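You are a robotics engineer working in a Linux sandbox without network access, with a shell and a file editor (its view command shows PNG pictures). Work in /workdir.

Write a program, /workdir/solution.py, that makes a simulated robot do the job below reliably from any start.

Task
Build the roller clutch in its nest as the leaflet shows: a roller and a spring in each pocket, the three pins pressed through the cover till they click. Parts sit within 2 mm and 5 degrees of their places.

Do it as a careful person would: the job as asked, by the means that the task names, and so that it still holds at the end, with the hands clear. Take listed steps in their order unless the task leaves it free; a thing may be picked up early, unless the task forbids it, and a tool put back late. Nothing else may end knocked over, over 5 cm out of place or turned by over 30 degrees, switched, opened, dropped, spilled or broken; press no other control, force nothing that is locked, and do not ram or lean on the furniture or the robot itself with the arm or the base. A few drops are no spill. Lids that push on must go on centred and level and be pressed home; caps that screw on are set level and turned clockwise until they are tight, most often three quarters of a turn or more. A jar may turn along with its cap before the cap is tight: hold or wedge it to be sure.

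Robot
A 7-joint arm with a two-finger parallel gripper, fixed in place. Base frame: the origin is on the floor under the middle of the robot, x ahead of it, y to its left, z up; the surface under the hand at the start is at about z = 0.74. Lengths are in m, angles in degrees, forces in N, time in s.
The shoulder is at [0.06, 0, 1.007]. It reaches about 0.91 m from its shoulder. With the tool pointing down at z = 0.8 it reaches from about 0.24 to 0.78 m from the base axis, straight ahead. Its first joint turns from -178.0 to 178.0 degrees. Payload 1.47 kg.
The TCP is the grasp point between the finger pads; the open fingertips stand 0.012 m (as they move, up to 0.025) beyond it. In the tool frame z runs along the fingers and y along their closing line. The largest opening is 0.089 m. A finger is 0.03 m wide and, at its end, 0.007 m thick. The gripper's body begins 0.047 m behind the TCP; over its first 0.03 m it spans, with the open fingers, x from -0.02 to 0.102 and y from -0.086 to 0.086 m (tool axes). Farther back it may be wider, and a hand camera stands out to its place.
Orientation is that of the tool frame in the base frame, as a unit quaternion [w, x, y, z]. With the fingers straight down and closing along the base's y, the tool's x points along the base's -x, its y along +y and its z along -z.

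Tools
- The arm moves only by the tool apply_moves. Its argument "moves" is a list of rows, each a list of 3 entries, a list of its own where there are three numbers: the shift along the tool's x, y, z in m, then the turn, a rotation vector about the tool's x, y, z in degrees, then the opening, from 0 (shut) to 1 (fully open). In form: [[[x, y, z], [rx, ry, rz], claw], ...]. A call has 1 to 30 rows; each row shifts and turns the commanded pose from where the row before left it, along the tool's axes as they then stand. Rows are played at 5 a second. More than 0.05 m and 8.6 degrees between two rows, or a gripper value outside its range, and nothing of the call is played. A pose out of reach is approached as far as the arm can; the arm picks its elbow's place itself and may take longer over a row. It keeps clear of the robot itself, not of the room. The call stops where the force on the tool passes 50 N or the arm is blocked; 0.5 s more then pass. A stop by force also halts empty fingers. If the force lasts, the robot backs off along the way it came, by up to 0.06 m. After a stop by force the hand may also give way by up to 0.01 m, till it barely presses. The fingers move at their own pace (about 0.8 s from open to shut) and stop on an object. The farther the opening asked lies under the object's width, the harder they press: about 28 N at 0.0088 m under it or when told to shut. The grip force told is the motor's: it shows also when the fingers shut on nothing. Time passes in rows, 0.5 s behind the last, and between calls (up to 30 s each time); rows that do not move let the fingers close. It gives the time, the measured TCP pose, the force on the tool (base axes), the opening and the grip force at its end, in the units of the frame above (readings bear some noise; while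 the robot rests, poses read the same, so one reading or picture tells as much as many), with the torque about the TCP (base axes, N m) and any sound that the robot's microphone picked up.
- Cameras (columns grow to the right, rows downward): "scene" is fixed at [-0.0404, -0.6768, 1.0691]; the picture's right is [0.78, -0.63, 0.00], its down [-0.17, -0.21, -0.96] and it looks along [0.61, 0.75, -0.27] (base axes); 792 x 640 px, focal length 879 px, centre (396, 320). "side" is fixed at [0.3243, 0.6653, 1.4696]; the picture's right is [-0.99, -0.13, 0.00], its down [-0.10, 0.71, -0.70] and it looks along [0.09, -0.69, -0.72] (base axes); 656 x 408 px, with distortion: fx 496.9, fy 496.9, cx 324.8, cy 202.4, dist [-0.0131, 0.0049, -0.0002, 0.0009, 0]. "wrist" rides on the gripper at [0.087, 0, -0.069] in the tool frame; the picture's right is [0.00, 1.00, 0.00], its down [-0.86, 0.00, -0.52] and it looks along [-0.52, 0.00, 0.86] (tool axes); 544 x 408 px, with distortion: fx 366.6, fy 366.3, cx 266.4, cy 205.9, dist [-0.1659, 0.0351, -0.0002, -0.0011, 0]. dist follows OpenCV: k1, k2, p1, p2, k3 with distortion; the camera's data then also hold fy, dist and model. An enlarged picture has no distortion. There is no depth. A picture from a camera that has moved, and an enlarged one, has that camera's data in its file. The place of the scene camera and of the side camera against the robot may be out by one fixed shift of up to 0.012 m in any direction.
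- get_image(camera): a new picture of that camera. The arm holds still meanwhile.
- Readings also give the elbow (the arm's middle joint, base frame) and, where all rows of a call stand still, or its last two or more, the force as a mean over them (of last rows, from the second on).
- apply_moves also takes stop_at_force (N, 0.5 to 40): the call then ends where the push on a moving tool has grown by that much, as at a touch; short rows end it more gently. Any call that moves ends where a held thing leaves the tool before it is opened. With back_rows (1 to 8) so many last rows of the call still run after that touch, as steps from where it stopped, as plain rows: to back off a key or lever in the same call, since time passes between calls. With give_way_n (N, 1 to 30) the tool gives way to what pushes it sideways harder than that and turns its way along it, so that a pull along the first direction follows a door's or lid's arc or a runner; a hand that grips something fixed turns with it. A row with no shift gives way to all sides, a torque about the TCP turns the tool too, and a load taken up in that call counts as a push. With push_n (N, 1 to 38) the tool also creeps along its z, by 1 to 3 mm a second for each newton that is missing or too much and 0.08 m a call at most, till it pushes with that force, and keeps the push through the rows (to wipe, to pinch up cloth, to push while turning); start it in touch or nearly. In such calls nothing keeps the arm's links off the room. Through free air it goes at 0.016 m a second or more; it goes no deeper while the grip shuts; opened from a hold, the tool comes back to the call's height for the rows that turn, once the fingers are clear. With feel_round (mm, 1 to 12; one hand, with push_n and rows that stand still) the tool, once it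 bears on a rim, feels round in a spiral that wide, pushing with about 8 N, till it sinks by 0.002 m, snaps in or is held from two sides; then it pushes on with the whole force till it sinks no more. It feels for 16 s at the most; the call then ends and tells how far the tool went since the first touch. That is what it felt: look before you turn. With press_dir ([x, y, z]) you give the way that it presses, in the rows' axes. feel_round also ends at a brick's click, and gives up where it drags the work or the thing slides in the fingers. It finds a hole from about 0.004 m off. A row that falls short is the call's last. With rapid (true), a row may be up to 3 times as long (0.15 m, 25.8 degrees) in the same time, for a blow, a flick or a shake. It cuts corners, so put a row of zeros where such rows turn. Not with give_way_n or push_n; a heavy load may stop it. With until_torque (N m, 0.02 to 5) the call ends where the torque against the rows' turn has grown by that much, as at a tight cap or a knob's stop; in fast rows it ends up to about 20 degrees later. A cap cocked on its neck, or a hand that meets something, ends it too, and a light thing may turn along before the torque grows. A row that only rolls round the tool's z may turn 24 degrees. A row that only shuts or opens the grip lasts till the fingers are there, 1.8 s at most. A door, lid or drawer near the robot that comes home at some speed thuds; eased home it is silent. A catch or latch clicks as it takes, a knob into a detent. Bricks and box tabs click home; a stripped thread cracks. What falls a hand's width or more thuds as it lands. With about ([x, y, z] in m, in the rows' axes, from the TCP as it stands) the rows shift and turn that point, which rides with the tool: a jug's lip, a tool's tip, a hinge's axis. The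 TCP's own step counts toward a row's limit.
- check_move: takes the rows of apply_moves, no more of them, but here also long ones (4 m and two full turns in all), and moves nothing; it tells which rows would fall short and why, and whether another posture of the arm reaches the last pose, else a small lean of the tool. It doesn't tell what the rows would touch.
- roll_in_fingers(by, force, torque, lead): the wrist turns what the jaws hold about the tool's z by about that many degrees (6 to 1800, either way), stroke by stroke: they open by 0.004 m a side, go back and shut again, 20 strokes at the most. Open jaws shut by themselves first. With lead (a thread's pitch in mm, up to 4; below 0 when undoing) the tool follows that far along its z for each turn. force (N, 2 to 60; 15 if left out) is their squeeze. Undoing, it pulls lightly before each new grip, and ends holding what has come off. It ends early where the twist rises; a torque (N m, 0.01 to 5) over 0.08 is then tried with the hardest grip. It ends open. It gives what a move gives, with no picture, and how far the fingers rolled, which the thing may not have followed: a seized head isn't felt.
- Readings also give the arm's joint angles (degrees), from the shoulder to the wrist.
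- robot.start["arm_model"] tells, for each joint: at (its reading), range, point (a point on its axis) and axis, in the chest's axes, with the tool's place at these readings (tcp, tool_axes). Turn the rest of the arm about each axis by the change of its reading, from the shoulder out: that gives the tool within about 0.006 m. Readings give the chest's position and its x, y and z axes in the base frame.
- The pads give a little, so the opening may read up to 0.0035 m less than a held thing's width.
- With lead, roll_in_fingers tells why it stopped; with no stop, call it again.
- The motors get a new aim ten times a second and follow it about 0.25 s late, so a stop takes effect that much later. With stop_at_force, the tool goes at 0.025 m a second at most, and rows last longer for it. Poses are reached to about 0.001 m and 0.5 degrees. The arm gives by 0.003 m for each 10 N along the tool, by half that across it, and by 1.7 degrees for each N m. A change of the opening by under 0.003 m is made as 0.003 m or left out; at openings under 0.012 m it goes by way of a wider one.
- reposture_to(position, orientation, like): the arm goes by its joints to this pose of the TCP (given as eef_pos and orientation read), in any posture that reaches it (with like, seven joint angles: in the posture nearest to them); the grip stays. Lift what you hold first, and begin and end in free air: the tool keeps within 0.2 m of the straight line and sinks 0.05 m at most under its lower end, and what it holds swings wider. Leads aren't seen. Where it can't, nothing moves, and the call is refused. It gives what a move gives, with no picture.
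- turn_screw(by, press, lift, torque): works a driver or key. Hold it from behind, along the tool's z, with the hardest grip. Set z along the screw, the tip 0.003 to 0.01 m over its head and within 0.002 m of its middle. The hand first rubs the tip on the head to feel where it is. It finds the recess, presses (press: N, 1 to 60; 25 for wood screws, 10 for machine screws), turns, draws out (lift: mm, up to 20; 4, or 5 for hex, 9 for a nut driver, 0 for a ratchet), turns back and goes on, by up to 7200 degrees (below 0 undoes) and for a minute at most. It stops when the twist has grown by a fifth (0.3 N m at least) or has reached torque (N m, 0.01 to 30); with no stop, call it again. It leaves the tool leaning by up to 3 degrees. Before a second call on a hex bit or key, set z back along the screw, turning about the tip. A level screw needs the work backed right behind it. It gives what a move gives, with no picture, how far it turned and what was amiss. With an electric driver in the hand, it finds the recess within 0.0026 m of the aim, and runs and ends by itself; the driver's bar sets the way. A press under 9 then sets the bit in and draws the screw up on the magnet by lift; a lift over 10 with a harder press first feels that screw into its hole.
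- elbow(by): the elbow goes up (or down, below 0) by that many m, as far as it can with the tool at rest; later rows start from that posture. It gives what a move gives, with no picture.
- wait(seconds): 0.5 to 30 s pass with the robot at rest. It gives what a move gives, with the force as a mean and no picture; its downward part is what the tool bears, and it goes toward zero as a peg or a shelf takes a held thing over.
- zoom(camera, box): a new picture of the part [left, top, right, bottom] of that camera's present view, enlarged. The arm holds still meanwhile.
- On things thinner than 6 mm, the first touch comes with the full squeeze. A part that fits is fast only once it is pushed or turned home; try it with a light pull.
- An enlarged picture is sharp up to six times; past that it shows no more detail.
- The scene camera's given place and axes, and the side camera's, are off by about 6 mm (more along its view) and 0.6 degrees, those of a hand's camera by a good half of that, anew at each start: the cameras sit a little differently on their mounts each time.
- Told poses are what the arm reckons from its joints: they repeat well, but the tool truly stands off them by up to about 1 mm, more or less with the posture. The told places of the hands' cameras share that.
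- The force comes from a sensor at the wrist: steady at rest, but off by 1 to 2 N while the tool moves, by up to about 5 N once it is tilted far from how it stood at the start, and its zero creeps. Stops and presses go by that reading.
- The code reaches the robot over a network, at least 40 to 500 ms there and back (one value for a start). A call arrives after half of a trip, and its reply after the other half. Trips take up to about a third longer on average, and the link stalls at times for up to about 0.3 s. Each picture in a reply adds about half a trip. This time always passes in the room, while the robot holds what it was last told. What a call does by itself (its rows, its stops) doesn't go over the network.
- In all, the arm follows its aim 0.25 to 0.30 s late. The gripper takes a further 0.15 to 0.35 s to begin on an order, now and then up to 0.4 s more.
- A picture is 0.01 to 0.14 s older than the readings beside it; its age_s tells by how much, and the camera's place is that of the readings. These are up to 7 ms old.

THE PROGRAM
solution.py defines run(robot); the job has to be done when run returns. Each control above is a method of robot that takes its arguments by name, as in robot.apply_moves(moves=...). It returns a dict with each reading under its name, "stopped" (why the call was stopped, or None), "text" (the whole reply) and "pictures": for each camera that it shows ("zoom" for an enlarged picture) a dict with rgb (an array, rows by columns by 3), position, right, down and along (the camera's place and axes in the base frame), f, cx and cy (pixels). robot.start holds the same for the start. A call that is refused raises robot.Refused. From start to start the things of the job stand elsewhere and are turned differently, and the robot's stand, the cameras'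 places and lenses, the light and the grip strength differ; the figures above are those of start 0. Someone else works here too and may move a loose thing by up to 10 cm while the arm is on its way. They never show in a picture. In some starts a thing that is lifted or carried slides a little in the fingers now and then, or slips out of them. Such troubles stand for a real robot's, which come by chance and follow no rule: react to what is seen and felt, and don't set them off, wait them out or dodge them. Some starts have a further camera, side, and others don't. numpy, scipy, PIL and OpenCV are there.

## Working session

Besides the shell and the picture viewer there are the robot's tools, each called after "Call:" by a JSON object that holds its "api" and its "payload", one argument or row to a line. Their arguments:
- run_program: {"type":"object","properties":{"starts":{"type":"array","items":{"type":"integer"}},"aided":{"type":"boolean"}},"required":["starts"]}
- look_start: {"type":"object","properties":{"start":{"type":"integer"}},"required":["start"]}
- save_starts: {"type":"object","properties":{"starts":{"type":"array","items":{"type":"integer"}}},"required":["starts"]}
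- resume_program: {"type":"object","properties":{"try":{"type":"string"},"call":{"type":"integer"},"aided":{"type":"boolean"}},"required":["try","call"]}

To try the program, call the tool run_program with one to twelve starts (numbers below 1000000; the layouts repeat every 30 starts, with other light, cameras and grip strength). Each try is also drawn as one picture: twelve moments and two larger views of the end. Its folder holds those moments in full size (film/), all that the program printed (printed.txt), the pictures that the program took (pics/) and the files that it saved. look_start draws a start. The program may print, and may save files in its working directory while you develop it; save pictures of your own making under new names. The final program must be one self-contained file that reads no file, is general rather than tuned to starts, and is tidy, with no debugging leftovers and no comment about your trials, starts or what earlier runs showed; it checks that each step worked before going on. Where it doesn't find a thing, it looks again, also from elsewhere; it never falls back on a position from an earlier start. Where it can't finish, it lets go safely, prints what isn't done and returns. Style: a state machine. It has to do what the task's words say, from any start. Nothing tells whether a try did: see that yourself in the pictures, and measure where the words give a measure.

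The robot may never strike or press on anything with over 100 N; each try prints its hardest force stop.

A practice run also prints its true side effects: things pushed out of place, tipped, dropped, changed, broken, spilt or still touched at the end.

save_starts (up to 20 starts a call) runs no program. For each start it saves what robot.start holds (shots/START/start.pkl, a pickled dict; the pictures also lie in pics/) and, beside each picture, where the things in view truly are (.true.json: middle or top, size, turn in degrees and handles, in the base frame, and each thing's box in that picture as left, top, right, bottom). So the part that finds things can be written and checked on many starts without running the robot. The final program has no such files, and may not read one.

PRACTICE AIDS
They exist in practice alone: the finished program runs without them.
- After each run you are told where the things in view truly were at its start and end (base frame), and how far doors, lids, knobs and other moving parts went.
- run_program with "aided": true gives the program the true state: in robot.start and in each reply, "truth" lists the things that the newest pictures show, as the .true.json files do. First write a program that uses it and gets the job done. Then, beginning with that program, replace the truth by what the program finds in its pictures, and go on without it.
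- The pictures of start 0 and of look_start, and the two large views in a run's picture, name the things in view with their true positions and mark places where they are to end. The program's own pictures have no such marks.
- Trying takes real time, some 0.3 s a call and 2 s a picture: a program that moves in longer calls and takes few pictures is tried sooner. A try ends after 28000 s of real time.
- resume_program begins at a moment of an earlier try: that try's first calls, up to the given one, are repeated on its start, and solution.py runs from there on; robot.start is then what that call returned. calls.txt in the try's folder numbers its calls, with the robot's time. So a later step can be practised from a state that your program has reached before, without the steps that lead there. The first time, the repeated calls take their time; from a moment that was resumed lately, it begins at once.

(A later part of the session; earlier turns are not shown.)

```bash
cd /workdir && cat src/c_vision.py src/d_arm.py
```

```text
# ---------------------------------------------------------------- pictures and model fitting

def camera_mount():
    along = vec(-0.517, 0, 0.856) / np.hypot(0.517, 0.856)
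    return Pose((87.0, 0, -69.3), np.c_[(0, 1, 0), np.cross(along, (0, 1, 0)), along])


MOUNT = camera_mount()
CELL, CORNER, CELLS = 2.0, vec(120, -900), (450, 900)      # the map of the bench
GRID = np.dstack([*(np.indices(CELLS) * CELL + CORNER[:, None, None]), np.zeros(CELLS)])


class View:
    """An enlarged wrist picture with its camera's place and its edges."""

    def __init__(self, picture, mount_error, origin=ROUGH_BENCH):
        axes = Rotation.from_matrix(np.c_[picture["right"], picture["down"], picture["along"]]).as_matrix()
        self.told = Pose(1000 * vec(*picture["position"]) - origin, axes)
        self.camera = self.told @ mount_error
        self.f, self.centre = picture["f"], vec(picture["cx"], picture["cy"]) - 0.5
        self.rgb = np.asarray(picture["rgb"])
        self.size = vec(*self.rgb.shape[1::-1])
        self.hidden = np.zeros(self.rgb.shape[:2], np.uint8)
        red, green, blue = cv2.split(np.log(cv2.GaussianBlur(self.rgb.astype(np.float32), (0, 0), 2) + 3))
        self.hue, self.light = np.float16(np.dstack([green - (red + blue) / 2, blue - red])), np.float16(green)
        image = 4000 * cv2.GaussianBlur(np.log(self.rgb.astype(np.float32) + 40), (0, 0), 0.9)
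        gx, gy = (cv2.Sobel(image, -1, a, 1 - a, scale=1 / 8) for a in (1, 0))
        strongest = (gx ** 2 + gy ** 2).argmax(2)[..., None]
        gx, gy = (np.take_along_axis(g, strongest, 2)[..., 0] for g in (gx, gy))
        slope = np.hypot(gx, gy)
        self.faint = max(3.5 * float(np.median(slope)), 24)
        self.even = (slope < max(120, 2.5 * self.faint)) & (self.rgb.max(2) < 254)
        scaled = [np.clip(g * 100 / self.faint, -20000, 20000).astype(np.int16) for g in (gx, gy)]
        self.edge = cv2.Canny(*scaled, 100, 200, L2gradient=True) > 0
        self.image, self.normal, self.fields = np.int16(image), np.float16(np.arctan2(gy, gx)), {}

    @property
    def tool(self):
        return self.told @ MOUNT.inverse()

    def project(self, points):
        q = (points - self.camera.p) @ self.camera.axes
        return q[..., :2] / np.maximum(q[..., 2:], 1) * self.f + self.centre

    def onto_level(self, pixels, z):
        rays = np.c_[(pixels - self.centre) / self.f, np.ones(len(pixels))] @ self.camera.axes.T
        return self.camera.p + rays * (z - self.camera.p[2]) / np.minimum(rays[:, 2:], -0.05)

    def laid_flat(self, mask, z, margin=3):
        """The cells of the map where a mask of this picture falls on that level."""
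        inside = np.zeros_like(self.hidden)
        inside[margin:-margin, margin:-margin] = (mask & (self.hidden == 0))[margin:-margin, margin:-margin]
        lens = np.array([(self.f, 0, self.centre[0]), (0, self.f, self.centre[1]), (0, 0, 1)])
        plane = np.c_[(0, CELL, 0), (CELL, 0, 0), GRID[0, 0] + z * UP - self.camera.p]
        flags = cv2.INTER_NEAREST | cv2.WARP_INVERSE_MAP
        return cv2.warpPerspective(inside, lens @ self.camera.axes.T @ plane, CELLS[::-1], flags=flags) > 0

    def scale(self, point):
        """Pixels for each mm at that point."""
        return self.f / max((point - self.camera.p) @ self.camera.axes[:, 2], 1)

    def shows(self, pixels, margin=3):
        inside = ((pixels > margin) & (pixels < self.size - 1 - margin)).all(-1)
        return inside & (self.lookup(self.hidden, pixels) == 0)

    def lookup(self, image, pixels):
        at = np.clip(np.rint(pixels), 0, self.size - 1).astype(int)
        return image[at[..., 1], at[..., 0]]

    def copy(self):
        twin = copy(self)
        twin.hidden = self.hidden.copy()
        return twin

    def hide(self, points):
        """Leaves out what lies behind the convex body with these corners."""
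        cv2.fillConvexPoly(self.hidden, cv2.convexHull(np.int32(self.project(points))), 1)
        self.edge, self.fields = self.edge & (self.hidden == 0), {}

    def field(self, blur):
        """Edge directions (as doubled angles, in hundredths), spread over `blur` pixels."""
        blur = round(max(blur, 1))
        if blur not in self.fields:
            angle = 2 * np.float32(self.normal)
            spread = cv2.GaussianBlur(np.dstack([np.cos(angle), np.sin(angle)]) * self.edge[..., None], (0, 0), blur) * 2.5 * blur
            self.fields[blur] = np.int8(100 * spread / np.maximum(np.linalg.norm(spread, axis=2, keepdims=True), 1))
        return self.fields[blur]

    def trace(self, shape, pose):
        """Where the model's edges fall in the picture: points in space, pixels and normals."""
        edges = shape.outline(pose.inverse()(self.camera.p))
        points = pose(edges[:, :3])
        pixels = self.project(points)
        along = self.project(points + 0.01 * edges[:, 3:] @ pose.axes.T) - pixels
        normals = along[:, ::-1] * (1, -1) / np.linalg.norm(along, axis=1, keepdims=True)
        keep = self.shows(pixels)
        return points[keep], pixels[keep], normals[keep]

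    def nearest_edges(self, pixels, normals, reach):
        """How far along each normal the picture's edge lies (pixels), and how clear it is (0 to 1)."""
        stride = max(0.5, reach / 12)
        steps = np.arange(-np.ceil(reach / stride) - 2, np.ceil(reach / stride) + 2.5) * stride
        across = pixels[:, None] + normals[:, None] * steps[:, None]
        profile = 0.0
        for side in (-1.5, 0, 1.5):
            at = (across + side * (normals[:, ::-1] * (1, -1))[:, None]).astype(np.float32)
            profile = profile + cv2.remap(self.image, at, None, cv2.INTER_LINEAR, borderMode=cv2.BORDER_REPLICATE)
        slope = np.abs(profile[:, 2:] - profile[:, :-2]).max(2) / (6 * stride * self.faint)
        before, here, after, steps = slope[:, :-2], slope[:, 1:-1], slope[:, 2:], steps[2:-2]
        merit = ((here > before) & (here >= after)) * np.minimum(here, 4) * np.exp(-(steps / reach) ** 2)
        best = np.arange(len(pixels)), merit.argmax(1)
        bend = np.minimum(before[best] - 2 * here[best] + after[best], -1e-6)
        offset = steps[best[1]] + stride * np.clip((before[best] - after[best]) / (2 * bend), -0.5, 0.5)
        skew = np.cos(self.lookup(self.normal, pixels + normals * offset[:, None]) - np.arctan2(*normals.T[::-1]))
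        return offset, (merit[best] > 0) * np.clip(here[best] - 0.6, 0, 1) * (np.abs(skew) > 0.85)


def slide(views, shape, pose, reach, stride=1.0):
    """Tries all level shifts within `reach`; gives the best pose and how well its edges agree."""
    steps = np.arange(-reach, reach + 0.01, stride)
    shifts = np.array([(x, y, 0) for x in steps for y in steps])
    total, count = np.zeros(len(shifts)), 20
    for view in views:
        points, pixels, normals = view.trace(shape, pose)
        middle = pose(shape.middle)
        moved = pixels + (view.project(middle + shifts) - view.project(middle))[:, None]
        doubled = np.c_[normals[:, 0] ** 2 - normals[:, 1] ** 2, 2 * normals[:, 0] * normals[:, 1]]
        total += np.einsum("snk,nk->s", view.lookup(view.field(0.8 * stride * view.scale(middle)), moved), doubled)
        count += len(points)
    return pose.shifted(shifts[total.argmax()]), total.max() / count / 100


LEVEL = vec(5, 5, 0, 0, 0, 20)
STANDING = vec(5, 5, 2, 0, 0, 20)
FREE = vec(5, 5, 3, 15, 15, 20)


def fit(views, shape, pose, play=LEVEL, reach=1.6, frame=np.eye(3)):
    """Draws a model onto the edges of the pictures; gives its pose and the share of its edges found.

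    `play` tells how far it may shift along and turn about the axes of `frame`.
    """
    moved, score = np.zeros(6), 0.0
    for span in (reach, reach, 0.6 * reach, 0.6, 0.4, 0.3, 0.3):
        middle = pose(shape.middle)
        rows, gaps, weights, found = [], [], [], []
        for view in views:
            points, pixels, normals = view.trace(shape, pose)
            if len(points) == 0:
                continue
            scale = view.scale(middle)
            window = max(span * scale, 1.5)
            offset, clear = view.nearest_edges(pixels, normals, window)
            pull = np.stack([((view.project(points + 0.01 * axis) - pixels) * normals).sum(1) * 100 for axis in frame.T], 1)
            rows.append(np.c_[pull, np.radians(np.cross((points - middle) @ frame, pull))] * play / scale)
            gaps.append(offset / scale)
            weights.append(clear / (1 + (2.5 * offset / window) ** 2))
            found.append(clear * np.exp(-(offset / max(0.25 * scale, 1.0)) ** 2))
        if not rows:
            return pose, 0.0
        rows, gaps, weights, found = map(np.concatenate, (rows, gaps, weights, found))
        step = np.linalg.solve(rows.T * weights @ rows + 0.5 * np.eye(6), rows.T * weights @ gaps - 0.5 * moved)
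        moved += step
        spin = turn(*frame @ (step * play)[3:])
        pose = Pose(middle + spin @ (pose.p - middle) + frame @ (step * play)[:3], spin @ pose.axes)
        score = found.sum() / (len(found) + 10)
    return pose, score


def match(view, shape, pose, reach, play):
    """The pose within `reach` of that one which fits the picture best, and its score."""
    return fit([view], shape, slide([view], shape, pose, reach, 0.5)[0], play, 0.8)


# ---------------------------------------------------------------- the arm and the hand

FULL_OPENING = 89.0
SIDE_STIFFNESS = 5.0     # N for each mm that the tool is held aside from its aim
STILL = [[0, 0, 0], [0, 0, 0]]


class Mishap(Exception):
    """A step did not go as meant; the job looks again and retries."""


def fingertip(width):
    """How far the fingertips stand beyond the TCP at this opening."""
    return np.sqrt(55 ** 2 - (width / 2 - 9) ** 2) - 29.4


def hand_boxes(width):
    """The hand as boxes (low corner, high corner) in the tool frame, the fingers first."""
    half, tip = width / 2, fingertip(width)
    side = [((-15.5, half, tip - 55), (15.5, half + 7, tip)), ((-8.5, half, tip - 55), (8.5, half + 14, tip - 8)),
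            ((-18, 0, -77), (18, half + 42, tip - 55))]
    mirrored = [((a[0], -b[1], a[2]), (b[0], -a[1], b[2])) for a, b in side]
    body = [((-20, -45, -77), (102, 45, -47)), ((-42, -52, -150), (105, 52, -77)), ((-55, -55, -290), (55, 55, -150))]
    return [box for pair in zip(side, mirrored) for box in pair] + body


def posture(pose):
    """The distance from shoulder to wrist, and the sizes of the three wrist angles, for a pose with the elbow up."""
    upper_arm, forearm, along = 297.7, 351.2, pose.axes[:, 2]
    ahead = toward(bearing(pose.p)) - 0.7 * UP
    for _ in range(5):
        crank = ahead - (ahead @ along) * along
        wrist = pose.p - 247 * along - 76 * crank / np.linalg.norm(crank) - SHOULDER
        span = np.linalg.norm(wrist)
        bend = np.arccos(np.clip((span ** 2 + forearm ** 2 - upper_arm ** 2) / (2 * span * forearm), -1, 1))
        slope = np.arcsin(wrist[2] / span) - bend - np.radians(12.75)
        ahead = np.cos(slope) * toward(heading(wrist)) + np.sin(slope) * UP
    hinge = np.cross(ahead, along) / np.linalg.norm(np.cross(ahead, along))
    cosines = vec(hinge @ toward(heading(wrist) + 90), ahead @ along, -hinge @ pose.axes[:, 1])
    return span, *np.degrees(np.arccos(np.clip(cosines, -1, 1)))


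def within_reach(pose):
    """Whether the arm gets there with its elbow and its wrist bent and its joints clear of their stops."""
    span, fifth, sixth, seventh = posture(pose)
    return 215 < span < 632 and fifth < 110 and sixth > 14 and seventh < 130 + 0.4 * (180 - pose.tilt)


def drawn_in(pose):
    """A pose near that one from which the arm can swing and twist freely."""
    yaw, pitch, _ = tool_angles(pose)
    radius = np.clip(apart(pose.p, SHOULDER), 340, 540)
    return tool_pose(around_shoulder(radius, bearing(pose.p), pose.p[2]), yaw, np.clip(pitch, -10, 3))


class Arm:
    """Moves the tool to poses in the bench's frame and keeps track of what was commanded."""

    def __init__(self, robot):
        self.robot, self.reply = robot, robot.start
        self.origin = ROUGH_BENCH
        self.clicks = 0
        self.aim = self.pose
        self.twist = -robot.start["joint angles"][6]
        self.opening, self.gripped = FULL_OPENING, 0.0
        self.mount_error = Pose()

    @property
    def pose(self):
        w, x, y, z = self.reply["orientation"]
        return Pose(1000 * vec(*self.reply["eef_pos"]) - self.origin, Rotation.from_quat([x, y, z, w]).as_matrix())

    @property
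    def width(self):
        return 1000 * self.reply["grip_width"]

    @property
    def force(self):
        return vec(*self.reply.get("mean force", self.reply["ft_force"]))

    def resume(self):
        """Takes the pose that the arm stands in as the one to go on from."""
        self.aim, self.twist = self.pose, -self.reply["joint angles"][6]

    def play(self, steps, **options):
        """Plays rows; tells whether all of them ran."""
        claw = float(np.clip(self.opening / FULL_OPENING, 0, 1))
        for first in range(0, len(steps), 30):
            self.reply = self.robot.apply_moves(moves=[[*step, claw] for step in steps[first:first + 30]], **options)
            self.clicks += any(sound in str(self.reply.get("heard")) for sound in ("snap", "click"))
            slipped = self.gripped and (self.width < self.gripped - 4 or "left the tool" in (self.reply["stopped"] or ""))
            if slipped or self.reply["stopped"] or "out of reach" in self.reply["text"]:
                self.resume()
                if slipped:
                    self.gripped = 0.0
                    raise Mishap("the part slipped out of the fingers")
                return False
        return True

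    def way(self, start, goal, stride, swing):
        """Poses along an arc round the shoulder that never take the last joint through its stops."""
        def coordinates(pose):
            yaw, pitch, roll = tool_angles(pose)
            return vec(apart(pose.p, SHOULDER), bearing(pose.p), pose.p[2], wrap(yaw - bearing(pose.p)), pitch, roll)

        first, last = coordinates(start), coordinates(goal)
        if start is self.aim:
            first[3] = self.twist + wrap(first[3] - self.twist)
        way = last - first
        length = np.linalg.norm([way[0], np.radians(way[1]) * max(first[0], last[0]), way[2]])
        count = int(max(length / stride, (np.hypot(way[1] + way[3], way[4]) + abs(way[5])) / swing)) + 1
        return [tool_pose(around_shoulder(radius, angle, z), angle + twist, pitch, roll)
                for radius, angle, z, twist, pitch, roll in np.linspace(first, last, count + 1)[1:]]

    def steps_to(self, goal, stride, swing):
        """The rows to a pose, rounded as the robot rounds them."""
        steps = []
        for pose in self.way(self.aim, goal, stride, swing):
            change = self.aim.inverse() @ pose
            shift = np.round(change.p, 1)
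            spin = np.round(Rotation.from_matrix(change.axes).as_rotvec(degrees=True), 1)
            self.aim = self.aim @ Pose(shift, turn(*spin))
            steps.append([(shift / 1000).tolist(), spin.tolist()])
        self.twist = wrap(goal.yaw - bearing(goal.p))
        return steps

    def move(self, *goals, brisk=False, settle=2):
        """Goes through free air by way of these poses."""
        steps = []
        for goal in goals:
            if np.linalg.norm(goal.p - self.aim.p) > 0.2 or np.abs(goal.axes - self.aim.axes).max() > 0.003:
                steps += self.steps_to(goal, *((80, 20) if brisk else (40, 8))) + [STILL]
        if self.play(steps + [STILL] * (settle - 1), rapid=brisk):
            drift = self.pose.p - self.aim.p
            self.aim = self.aim.shifted(drift - 0.6 * np.clip(drift, -0.8, 0.8))
            return
        if self.reply["stopped"]:
            raise Mishap(f"the move ended early ({self.reply['stopped']})")
        if np.linalg.norm(goals[-1].p - self.aim.p) > 4 or np.abs(goals[-1].axes - self.aim.axes).max() > 0.05:
            raise Mishap("the arm fell short")

    def feel(self, *goals, force, stride=2.0):
        """Goes gently by way of these poses; tells whether it got there without meeting that force."""
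        return self.play([step for goal in goals for step in self.steps_to(goal, stride, 2)] + [STILL], stop_at_force=force)

    def give_way(self, unloaded, down=0.0):
        """One short step that yields to the sideways load and goes so far down."""
        sideways = np.clip((self.force - unloaded) * (1, 1, 0) / SIDE_STIFFNESS, -0.6, 0.6)
        self.play(self.steps_to(self.aim.shifted(sideways - down * UP), 5, 5) + [STILL] * 2)

    def work_down(self, height, unloaded, force):
        """Pushes down to a height with up to that force, letting chamfers guide the tool."""
        while self.pose.p[2] > height and (self.force - unloaded)[2] < force and self.aim.p[2] > height - force:
            self.give_way(unloaded, 1.0 + force / 30)

    def relax(self, unloaded):
        """Sheds a sideways load, which would fling the held part as the fingers open."""
        for _ in range(4):
            if apart(self.force, unloaded) > 1.1:
                self.give_way(unloaded)

    def grip(self, opening):
        self.opening, self.gripped = opening, 0.0
        self.play([STILL] * 3)

    def rise(self, height):
        if self.aim.p[2] < height - 1:
            self.play(self.steps_to(self.aim.shifted((height - self.aim.p[2]) * UP), 30, 8))

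    def raise_elbow(self):
        """Brings the elbow back up where it has drifted sideways, which uses up the last joint's range."""
        elbow = 1000 * vec(*self.reply["elbow"]) - self.origin - SHOULDER
        if abs(elbow @ toward(bearing(self.aim.p) + 90)) > 110:
            self.reply = self.robot.elbow(by=0.3)
            self.resume()

    def unwind(self):
        """Takes the arm to its plain posture, high over the bench, where its joints have wound up."""
        joints = self.reply["joint angles"]
        if max(abs(joints[2]), abs(joints[4])) > 70:
            self.rise(270)
            angle = float(np.clip(bearing(self.aim.p), -30, 30))
            goal = tool_pose(around_shoulder(400, angle, 280), angle)
            x, y, z, w = Rotation.from_matrix(goal.axes).as_quat().tolist()
            self.reply = self.robot.reposture_to(position=((goal.p + self.origin) / 1000).tolist(), orientation=[w, x, y, z],
                                                 like=[angle, -25, 0, 135, 0, 70, 0])
            self.resume()
        self.raise_elbow()

    def zoom(self, box):
        reply = self.robot.zoom(camera="wrist", box=[int(round(edge)) for edge in box])
        view = View(reply["pictures"]["zoom"], self.mount_error, self.origin)
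        for box in hand_boxes(self.width)[:6]:
            view.hide(view.tool(list(product(*zip(*box)))))
        return view

    def look_at(self, point, span):
        """A picture that shows `span` mm to each side of a point."""
        q = (self.pose @ MOUNT @ self.mount_error).inverse()(point)
        slant = q[:2] / q[2]
        pixel = vec(266.4, 205.9) + 366.6 * slant * (1 - 0.166 * slant @ slant)
        half = np.clip(366.6 * span / q[2], 34, 204) * vec(4 / 3, 1)
        centre = np.clip(pixel, half, vec(544, 408) - half)
        return self.zoom([*(centre - half), *(centre + half)])


def camera_over(point, yaw, pitch):
    """The tool pose that puts the camera at that point."""
    return tool_pose(point, yaw, pitch) @ Pose(-MOUNT.p)
```

```bash
cd /workdir && cat src/e_find.py src/f_map.py
```

```text
# ---------------------------------------------------------------- finding the parts

SMALL = ("roller", "spring", "pin")
MIRROR = np.diag([1.0, -1.0, 1.0])      # a spring that stands on its other end looks like its mirror image


@dataclass(eq=False)
class Part:
    kind: str
    pose: Pose
    score: float = 0.0

    @property
    def shape(self):
        return SHAPES[self.kind]

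    @property
    def middle(self):
        return self.pose(self.shape.middle)

    @property
    def corners(self):
        return self.pose(self.shape.hull)

    @property
    def level(self):
        """The height of its lowest point."""
        return self.corners[:, 2].min()

    @property
    def upright(self):
        tilt = self.pose.tilt
        tilt = tilt if self.kind in ("pin", "race", "cover") else min(tilt, 180 - tilt)
        return tilt < (8 if self.kind in SMALL else 3)


def cell_of(points):
    at = np.clip(np.rint((np.asarray(points)[..., :2] - CORNER) / CELL), 0, vec(*CELLS) - 1).astype(int)
    return at[..., 0], at[..., 1]


def from_point(p):
    return np.hypot(GRID[..., 0] - p[0], GRID[..., 1] - p[1])


def level_edges(view, z):
    """A picture's edge pixels laid on a level: places, directions of their normals, and length of each."""
    rows, columns = np.nonzero(view.edge)
    pixels, angle = np.c_[columns, rows].astype(float), view.normal[rows, columns].astype(float)
    points = view.onto_level(pixels, z)
    along = view.onto_level(pixels + np.c_[-np.sin(angle), np.cos(angle)], z) - points
    return points, np.arctan2(along[:, 0], -along[:, 1]), np.linalg.norm(along, axis=1)


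def peaks(votes, least, spacing, most):
    found = np.argwhere((votes == ndimage.maximum_filter(votes, int(spacing / CELL))) & (votes > least))
    return [GRID[i, j] for i, j in sorted(found, key=lambda at: -votes[at[0], at[1]])[:most]]


def round_spots(views, rims, where):
    """Places where level circles (radius, height) may have their centre."""
    votes = np.zeros(CELLS)
    for view in views:
        tally = np.zeros(CELLS)
        for radius, z in rims:
            points, angle, length = level_edges(view, z)
            for side in (-radius, radius):
                centres = points[:, :2] + side * np.c_[np.cos(angle), np.sin(angle)]
                np.add.at(tally, cell_of(centres), length / radius)
        votes = np.maximum(votes, cv2.GaussianBlur(tally, (0, 0), 1.2))
    return peaks(votes * where, 0.08, 30, 6)


def small_spots(views, where):
    """Places where edges of all directions crowd together, as they do round a small part."""
    votes, weights = np.zeros(CELLS), np.full(CELLS, 1e-3)
    for view in views:
        points, angle, length = level_edges(view, 13)
        sums = np.zeros((3, *CELLS))
        for layer, weight in zip(sums, (1, np.cos(2 * angle), np.sin(2 * angle))):
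            np.add.at(layer, cell_of(points), length * weight)
            layer[:] = cv2.GaussianBlur(layer, (0, 0), 5 / CELL) / CELL ** 2
        steepness = view.camera.p[2] / np.hypot(view.camera.p[2], from_point(view.camera.p))
        weight = view.laid_flat(True, 13, 12) * steepness ** 6
        votes += weight * (sums[0] - np.hypot(sums[1], sums[2]))
        weights += weight
    return [spot for spot in peaks(votes / weights, 0.07, 14, 600) if where[cell_of(spot)]]


def attitudes(kind):
    """The ways in which a part of this kind may stand, lean or lie."""
    def spun(axes, period, step):
        return [turn(z=angle) @ axes for angle in range(0, period, step)]

    level, lying = np.eye(3), turn(y=90)
    if kind == "housing":
        return spun(level, 120, 4)
    if kind == "roller":
        return [level] + spun(lying, 180, 20) + spun(turn(y=50), 360, 45)
    if kind == "pin":
        return [level, turn(y=180)] + spun(turn(y=84), 360, 20) + spun(turn(y=35), 360, 30) + spun(turn(y=60), 360, 30)
    if kind == "spring":
        return [*spun(level, 180, 15), *spun(MIRROR, 180, 15), *spun(lying, 360, 15), *spun(lying @ turn(z=90), 360, 15)]
    leaning = spun(turn(y=10), 360, 60) + spun(turn(y=21), 360, 30) + spun(turn(y=32), 360, 20)
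    return [level] + leaning + {"race": [turn(y=180)] + spun(lying, 360, 15), "ring": spun(lying, 180, 15)}.get(kind, [])


def resting(kind, axes, spot, level):
    """The pose with that attitude whose middle is over `spot` and whose lowest point is on `level`."""
    shape = SHAPES[kind]
    p = spot - axes @ shape.middle
    return Pose((p[0], p[1], level - (shape.hull @ axes[2]).min()), axes)


def seeing(views, point, most=4, margin=6):
    """The pictures that show a point, the most central first."""
    shown = [view for view in views if view.shows(view.project(point), margin * view.scale(point))]
    return sorted(shown, key=lambda view: np.abs(view.project(point) / view.size - 0.5).max())[:most]


def colour_at(views, point, bench_hue):
    """Blueness and brightness (as log ratios) of a small patch, against those of the bench."""
    shades = []
    for view in views:
        patch = view.project(point + np.array(list(product((-1.5, 0, 1.5), (-1.5, 0, 1.5), (0,)))))
        shades.append((float(np.median(view.lookup(view.hue, patch)[:, 1])) - bench_hue[1],
                       float(np.median(view.lookup(view.light, patch))) - np.percentile(np.float32(view.light[::8, ::8]), 65)))
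    return np.median(shades, axis=0)


def colour_suits(views, part, bench_hue):
    """Springs are blue, pins have a black head, the ring is bronze, and rollers are grey unless they mirror something."""
    point = part.pose({"pin": (0, 0, 20.5), "ring": (20.5, 0, 8)}.get(part.kind, part.shape.middle))
    blueness, brightness = colour_at(views, point, bench_hue)
    if part.kind == "roller":
        return any(abs(blue) < 0.3 and bright > -1.1 for blue, bright in (colour_at([view], point, bench_hue) for view in views))
    suits = {"spring": blueness > 0.35, "pin": abs(blueness) < 0.3 and brightness < -0.5, "ring": blueness < -0.3}
    return suits.get(part.kind, True)


def match_holes(views, pose):
    """The cover turned about its own axis till its holes lie where the pictures show them."""
    turned_poses = [pose @ Pose(axes=turn(z=angle)) for angle in range(0, 120, 4)]
    return max(turned_poses, key=lambda trial: slide(views, SHAPES["cover"], trial, 0, 1.5)[1])


def identify(views, kinds, spot, level, reach, bench_hue=None):
    """The part, of one of these kinds, that best explains the pictures near a spot; None if none does."""
    trials = []
    for kind in kinds if views else ():
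        stride = 1.5 if reach > 7 or kind not in SMALL else 1.0
        slid = [slide(views, SHAPES[kind], resting(kind, axes, spot, level), reach, stride) for axes in attitudes(kind)]
        ranked = sorted(slid, key=lambda trial: -trial[1] - 0.05 * (trial[0].tilt == 0))
        for pose, _ in ranked[:5 if kind == "spring" else 3]:
            part = Part(kind, pose)
            play = STANDING if part.upright else FREE
            if kind == "cover":
                pose = match_holes(views, fit(views, part.shape, pose, play * (1, 1, 2, 1, 1, 0), 2.5)[0])
            if kind == "housing" or colour_suits(views, part, bench_hue):
                part.pose, part.score = fit(views, part.shape, pose, play)
                trials.append((part.score + 0.06 * (play is STANDING), part))
    return max(trials, key=lambda trial: trial[0], default=(0, None))[1]


def find_large(views, kind, where, bench_hue=None):
    """The best match for the housing, ring, race or cover among the places that `where` allows."""
    rims = {"housing": [(50, HOUSING_TOP)], "ring": [(23.7, 8), (17.3, 8)],
            "race": [(20.5, 34), (17.4, 34), (23.7, 20)], "cover": [(50, 6), (28, 17), (21.7, 17)]}[kind]
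    if kind == "housing":
        searches = [(0, PLATE_TOP, 3)]
    else:
        searches = [(0, 0, 4.5), (16, 0, 12), (PLATE_TOP, PLATE_TOP, 6)]
    best = Part(kind, Pose())
    for raised, level, reach in searches:
        for spot in round_spots(views, [(radius, z + raised) for radius, z in rims], where):
            close = seeing(views, spot + SHAPES[kind].middle, 1 if kind == "housing" else 3)
            part = identify(close, [kind], spot, level, reach, bench_hue) if best.score < 0.47 else None
            best = part if part and part.score > best.score else best
    return best


def reconcile(views, poses):
    """The camera's error on its mount, and the housing's pose, that reconcile these sightings of it."""
    marks = circle(45, HOUSING_TOP, count=6)[:, :3]
    seen = [view.camera.inverse()(pose(marks)) for view, pose in zip(views, poses)]

    def unpack(x):
        return Pose(x[:3], turn(*x[3:6])), Pose(poses[0].p + x[6:9], turn(z=poses[0].yaw + x[9]))

    def misfit(x):
        error, housing = unpack(x)
        gaps = [x[:3] * 0.1, x[3:6] * 0.7]
        for view, q in zip(views, seen):
            model = (view.told @ error).inverse()(housing(marks))
            gaps.append((model[:, :2] / model[:, 2:] * q[:, 2:] - q[:, :2]).ravel())
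        return np.concatenate(gaps)

    return unpack(least_squares(misfit, np.zeros(10), loss="soft_l1", f_scale=0.3).x)


def sight_mount(views, housing):
    """The camera's error on its mount and the housing's pose, from pictures of the housing from all sides."""
    shape, error = SHAPES["housing"], Pose()
    for reach, angles, heights in ((11, (-3, 0, 3), (-8, -4, 0, 4, 8)), (3, (0, 60), (0,))):
        starts = [housing @ Pose(z * UP, turn(z=angle)) for angle, z in product(angles, heights)]
        sightings = []
        for view in views:
            view.camera = view.told @ error
            pose = max((slide([view], shape, start, reach) for start in starts), key=lambda trial: trial[1])[0]
            pose, score = fit([view], shape, fit([view], shape, pose, STANDING, 2.5)[0], STANDING, 1.0)
            sightings += [(view, pose)] * int(score > 0.4)
        sightings = max(([(view, pose) for view, pose in sightings if abs(wrap(pose.yaw - start.yaw)) < 6] for start in starts),
                        key=len)
        if len(sightings) < len(views) - 2:
            raise Mishap("the housing is not clearly seen")
        error, housing = reconcile(*zip(*sightings))
    return error, housing


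# ---------------------------------------------------------------- the map of the bench

def disc(radius):
    size = 2 * int(radius / CELL) + 1
    return cv2.getStructuringElement(cv2.MORPH_ELLIPSE, (size, size))


def grown(mask, by):
    return cv2.dilate(mask.astype(np.uint8), disc(by)) > 0


def shrunk(mask, by):
    return ~grown(~mask, by)


def blocks(mask, side):
    """Those pieces of a mask that squares of this side fit into."""
    size = 2 * int(side / CELL / 2) + 1
    return cv2.morphologyEx(mask.astype(np.uint8), cv2.MORPH_OPEN, np.ones((size, size), np.uint8)) > 0


class Bench:
    """Where the bench top is bare, and how high the fixed things on it stand."""
    CONVEYOR_HEIGHT, BEARING_HEIGHT, POST_HEIGHT, GUARD_HEIGHT = 60.0, 30.0, 26.0, 240.0
    LEAFLET_SLOPE, POST_CIRCLE = 1.75, 64.0

    def __init__(self, housing, views):
        self.housing = housing
        self.hue = np.median(np.float32([view.hue[::8, ::8] for view in views]).reshape(-1, 2), axis=0)
        self.zone = (np.abs(GRID[..., 1] - housing.p[1]) < 530) & (from_point(SHOULDER) < 850) & (GRID[..., 0] > 265)
        self.bare, self.wood, self.blue, self.brass, self.yellow, self.leaflet = (np.zeros(CELLS, bool) for _ in range(6))
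        self.heights = np.zeros(CELLS)

    def learn(self, views):
        """Sorts what the pictures show by hue: bare bench, the trays, the nest's posts and the conveyor's end plate."""
        for view in views:
            greenness, blueness = cv2.split(cv2.blur(np.float32(view.hue) - self.hue, (5, 5)))
            bare = view.even & (np.abs(greenness) < 0.017) & (np.abs(blueness) < 0.04)
            self.bare |= view.laid_flat(cv2.morphologyEx(np.uint8(bare), cv2.MORPH_OPEN, np.ones((7, 7), np.uint8)) > 0, 0)
            self.wood |= view.laid_flat((blueness < -0.25) & (blueness > -0.8), PLATE_TOP)
            self.blue |= view.laid_flat(blueness > 0.4, PLATE_TOP)
            self.brass |= view.laid_flat(blueness < -0.6, self.POST_HEIGHT)
            yellow = ndimage.binary_dilation((greenness > 0.22) & (blueness < -0.7), iterations=3)
            self.yellow |= view.laid_flat(yellow, 3) & view.laid_flat(yellow, self.CONVEYOR_HEIGHT - 10)

    def settle(self, parts):
        """Works out the heights, leaving out these large loose parts."""
        for part in parts:
            if part.pose.tilt < 6 and part.level < 5:
                self.bare |= from_point(part.pose.p) < part.shape.radius + 3
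        end_plate = ndimage.binary_opening(self.yellow & (GRID[..., 1] > self.housing.p[1]), np.ones((30, 1)))
        conveyor = np.maximum.accumulate(end_plate, axis=1)
        labels = ndimage.label(shrunk(self.bare & ~conveyor, 2))[0]
        bare = grown(labels == np.bincount(labels[labels > 0]).argmax(), 10) & self.bare
        before_plate = np.roll(conveyor, -4, axis=1) & ~conveyor
        taken = blocks(~bare & ~before_plate | conveyor, 30)
        trays = grown(shrunk(grown(self.wood, 8), 20), 22)
        bearings = grown(shrunk(grown(self.blue, 24), 44), 30)
        radius = from_point(self.housing.p)
        unknown = blocks(taken & ~trays & ~bearings & (radius > 102), 24)
        behind = unknown & (GRID[..., 0] > self.housing.p[0] + 100)
        self.leaflet = blocks(behind, 110)
        depth = np.cumsum(behind, axis=0)
        depth -= np.maximum.accumulate(np.where(behind, 0, depth), axis=0)
        guard = unknown & (GRID[..., 1] < self.housing.p[1] - 545) & (GRID[..., 0] < 330)
        layers = [(radius < 51, HOUSING_TOP), (grown(self.brass, 2) & (radius < self.POST_CIRCLE), self.POST_HEIGHT),
                  (conveyor, self.CONVEYOR_HEIGHT), (behind, np.minimum(13 + self.LEAFLET_SLOPE * CELL * depth, 240)),
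                  (guard, self.GUARD_HEIGHT), (unknown, self.CONVEYOR_HEIGHT), (taken & bearings, self.BEARING_HEIGHT),
                  (taken, PLATE_TOP)]
        self.heights = np.select(*map(list, zip(*layers)))

    def with_parts(self, parts):
        heights = self.heights.astype(np.float32)
        for part in parts:
            corners = part.corners
            footprint = np.zeros(CELLS, np.uint8)
            cv2.fillConvexPoly(footprint, cv2.convexHull(np.int32(np.c_[cell_of(corners)[::-1]])), 1)
            heights = np.maximum(heights, footprint * np.float32(corners[:, 2].max()))
        return heights


def find_on_housing(views, kind, bench, built):
    """The best match for a part of that kind that has come down on the clutch instead of in its seat."""
    def seated(part):
        return any(other.kind == kind and apart(part.middle, other.middle) < 10
                   and part.middle[2] < other.corners[:, 2].max() + 3.3 for other in built)

    levels = {"pin": (50, 42), "cover": (58, 49), "race": (44, 35)}.get(kind, (44, 37))
    if kind in SMALL:
        spots = [bench.housing.p + 36 * toward(angle) for angle in range(0, 360, 30)]
    else:
        spots = [bench.housing.p + (x, y, 0) for x in (-22, 0, 22) for y in (-22, 0, 22)]
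    found = [identify(views, [kind], spot, level, 11, bench.hue) for spot, level in product(spots, levels)]
    found = [part for part in found if part and part.level > min(levels) - 5 and not seated(part)]
    return max(found, key=lambda part: part.score, default=Part(kind, Pose()))


def find_on_its_side(views, bench, kind, where):
    """The best match for a ring or race that has rolled away and shows no circle from above."""
    shape, trials, spots = SHAPES[kind], [], []
    for spot in small_spots(views, where & (bench.heights <= PLATE_TOP)):
        spots += [spot] * all(apart(spot, other) > 18 for other in spots)
    for spot, angle in product(spots, range(0, 360, 20)):
        close = seeing(views, spot + shape.radius * UP, 2)
        trials.append(slide(close, shape, resting(kind, turn(z=angle) @ turn(y=90), spot, 0), 27, 3))
    spots = []
    for pose, _ in sorted(trials, key=lambda trial: -trial[1]):
        spots += [pose(shape.middle)] * all(apart(pose(shape.middle), other) > 15 for other in spots)
    found = [identify(seeing(views, spot, 3), [kind], spot, 0, 4.5, bench.hue) for spot in spots[:6] if where[cell_of(spot)]]
    return max(filter(None, found), key=lambda part: part.score, default=Part(kind, Pose()))


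def find_large_parts(views, bench, kinds, doubted):
    """The parts of these kinds that lie about, away from the places in `doubted`."""
    found = []
    for kind in kinds:
        where = grown(shrunk(bench.bare | bench.wood, 8), SHAPES[kind].radius + 22) & bench.zone & ~bench.leaflet
        for place, gap in [(bench.housing.p, 55)] + [(p, 15) for p in doubted] + [(part.middle, 30) for part in found]:
            where &= from_point(place) > gap
        part = find_large(views, kind, where, bench.hue)
        if part.score < 0.42 and kind != "cover":
            part = max(part, find_on_its_side(views, bench, kind, where), key=lambda part: part.score)
        found += [part] * int(part.score > 0.31)
    return found


def small_part_at(views, bench, spot):
    """The roller, spring or pin near a spot; things close to a fixture are believed less, as its edges mislead."""
    close = seeing(views, spot + 12 * UP, 3, margin=3)
    if not close:
        return None
    around = np.array([colour_at(close, spot + (x, y, 12), bench.hue) for x, y in product((-10, -5, 0, 5, 10), repeat=2)])
    kinds = ["roller"] + ["spring"] * int(around[:, 0].max() > 0.35) + ["pin"] * int(around[:, 1].min() < -0.5)
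    ground = bench.heights[cell_of(spot + circle(11, 0)[:, :3])]
    found = [identify(close, kinds, spot, level, 12, bench.hue) for level in (0, PLATE_TOP) if level in ground]
    found = [part for part in found if part and part.score > 0.2 and bench.heights[cell_of(part.middle)] <= PLATE_TOP]
    for part in found:
        body = part.pose(np.array(list(product((-4, 0, 4), (-4, 0, 4), (1, 6, 12, 18)))))
        part.score *= min(np.mean([view.lookup(view.hidden, view.project(body)) == 0 for view in close]) + 0.1, 1)
        cramped = bench.heights[cell_of(part.middle + circle(13, 0)[:, :3])].max() > 0
        if part.kind != "spring":
            part.score += 0.08 - cramped * (0.08 + 0.1 * (not part.upright) + 0.1 * (bench.heights[cell_of(part.middle)] > 0))
    return max(found, key=lambda part: part.score, default=None)


def find_small_parts(views, bench, larger):
    """All rollers, springs and pins that lie about; a second round finds those that stand close to another."""
    where = bench.zone & grown(bench.heights <= PLATE_TOP, 6)
    for part in larger + [Part("housing", bench.housing)]:
        where &= from_point(part.middle) > part.shape.radius - 2
        for view in views:
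            view.hide(part.pose(part.shape.hull * (1.03, 1.03, 1)))
    distinct = []
    for _ in range(2):
        found = [small_part_at(views, bench, spot) for spot in small_spots(views, where)]
        near = np.zeros(CELLS, bool)
        for part in sorted(filter(None, found), key=lambda part: -part.score):
            if all(apart(part.middle, other.middle) > 10.5 for other in distinct):
                distinct.append(part)
                if part.score > 0.3:
                    near |= from_point(part.middle) < 34
                    for view in views:
                        view.hide(part.middle + 1.25 * (part.corners - part.middle))
        where &= near
    return distinct
```

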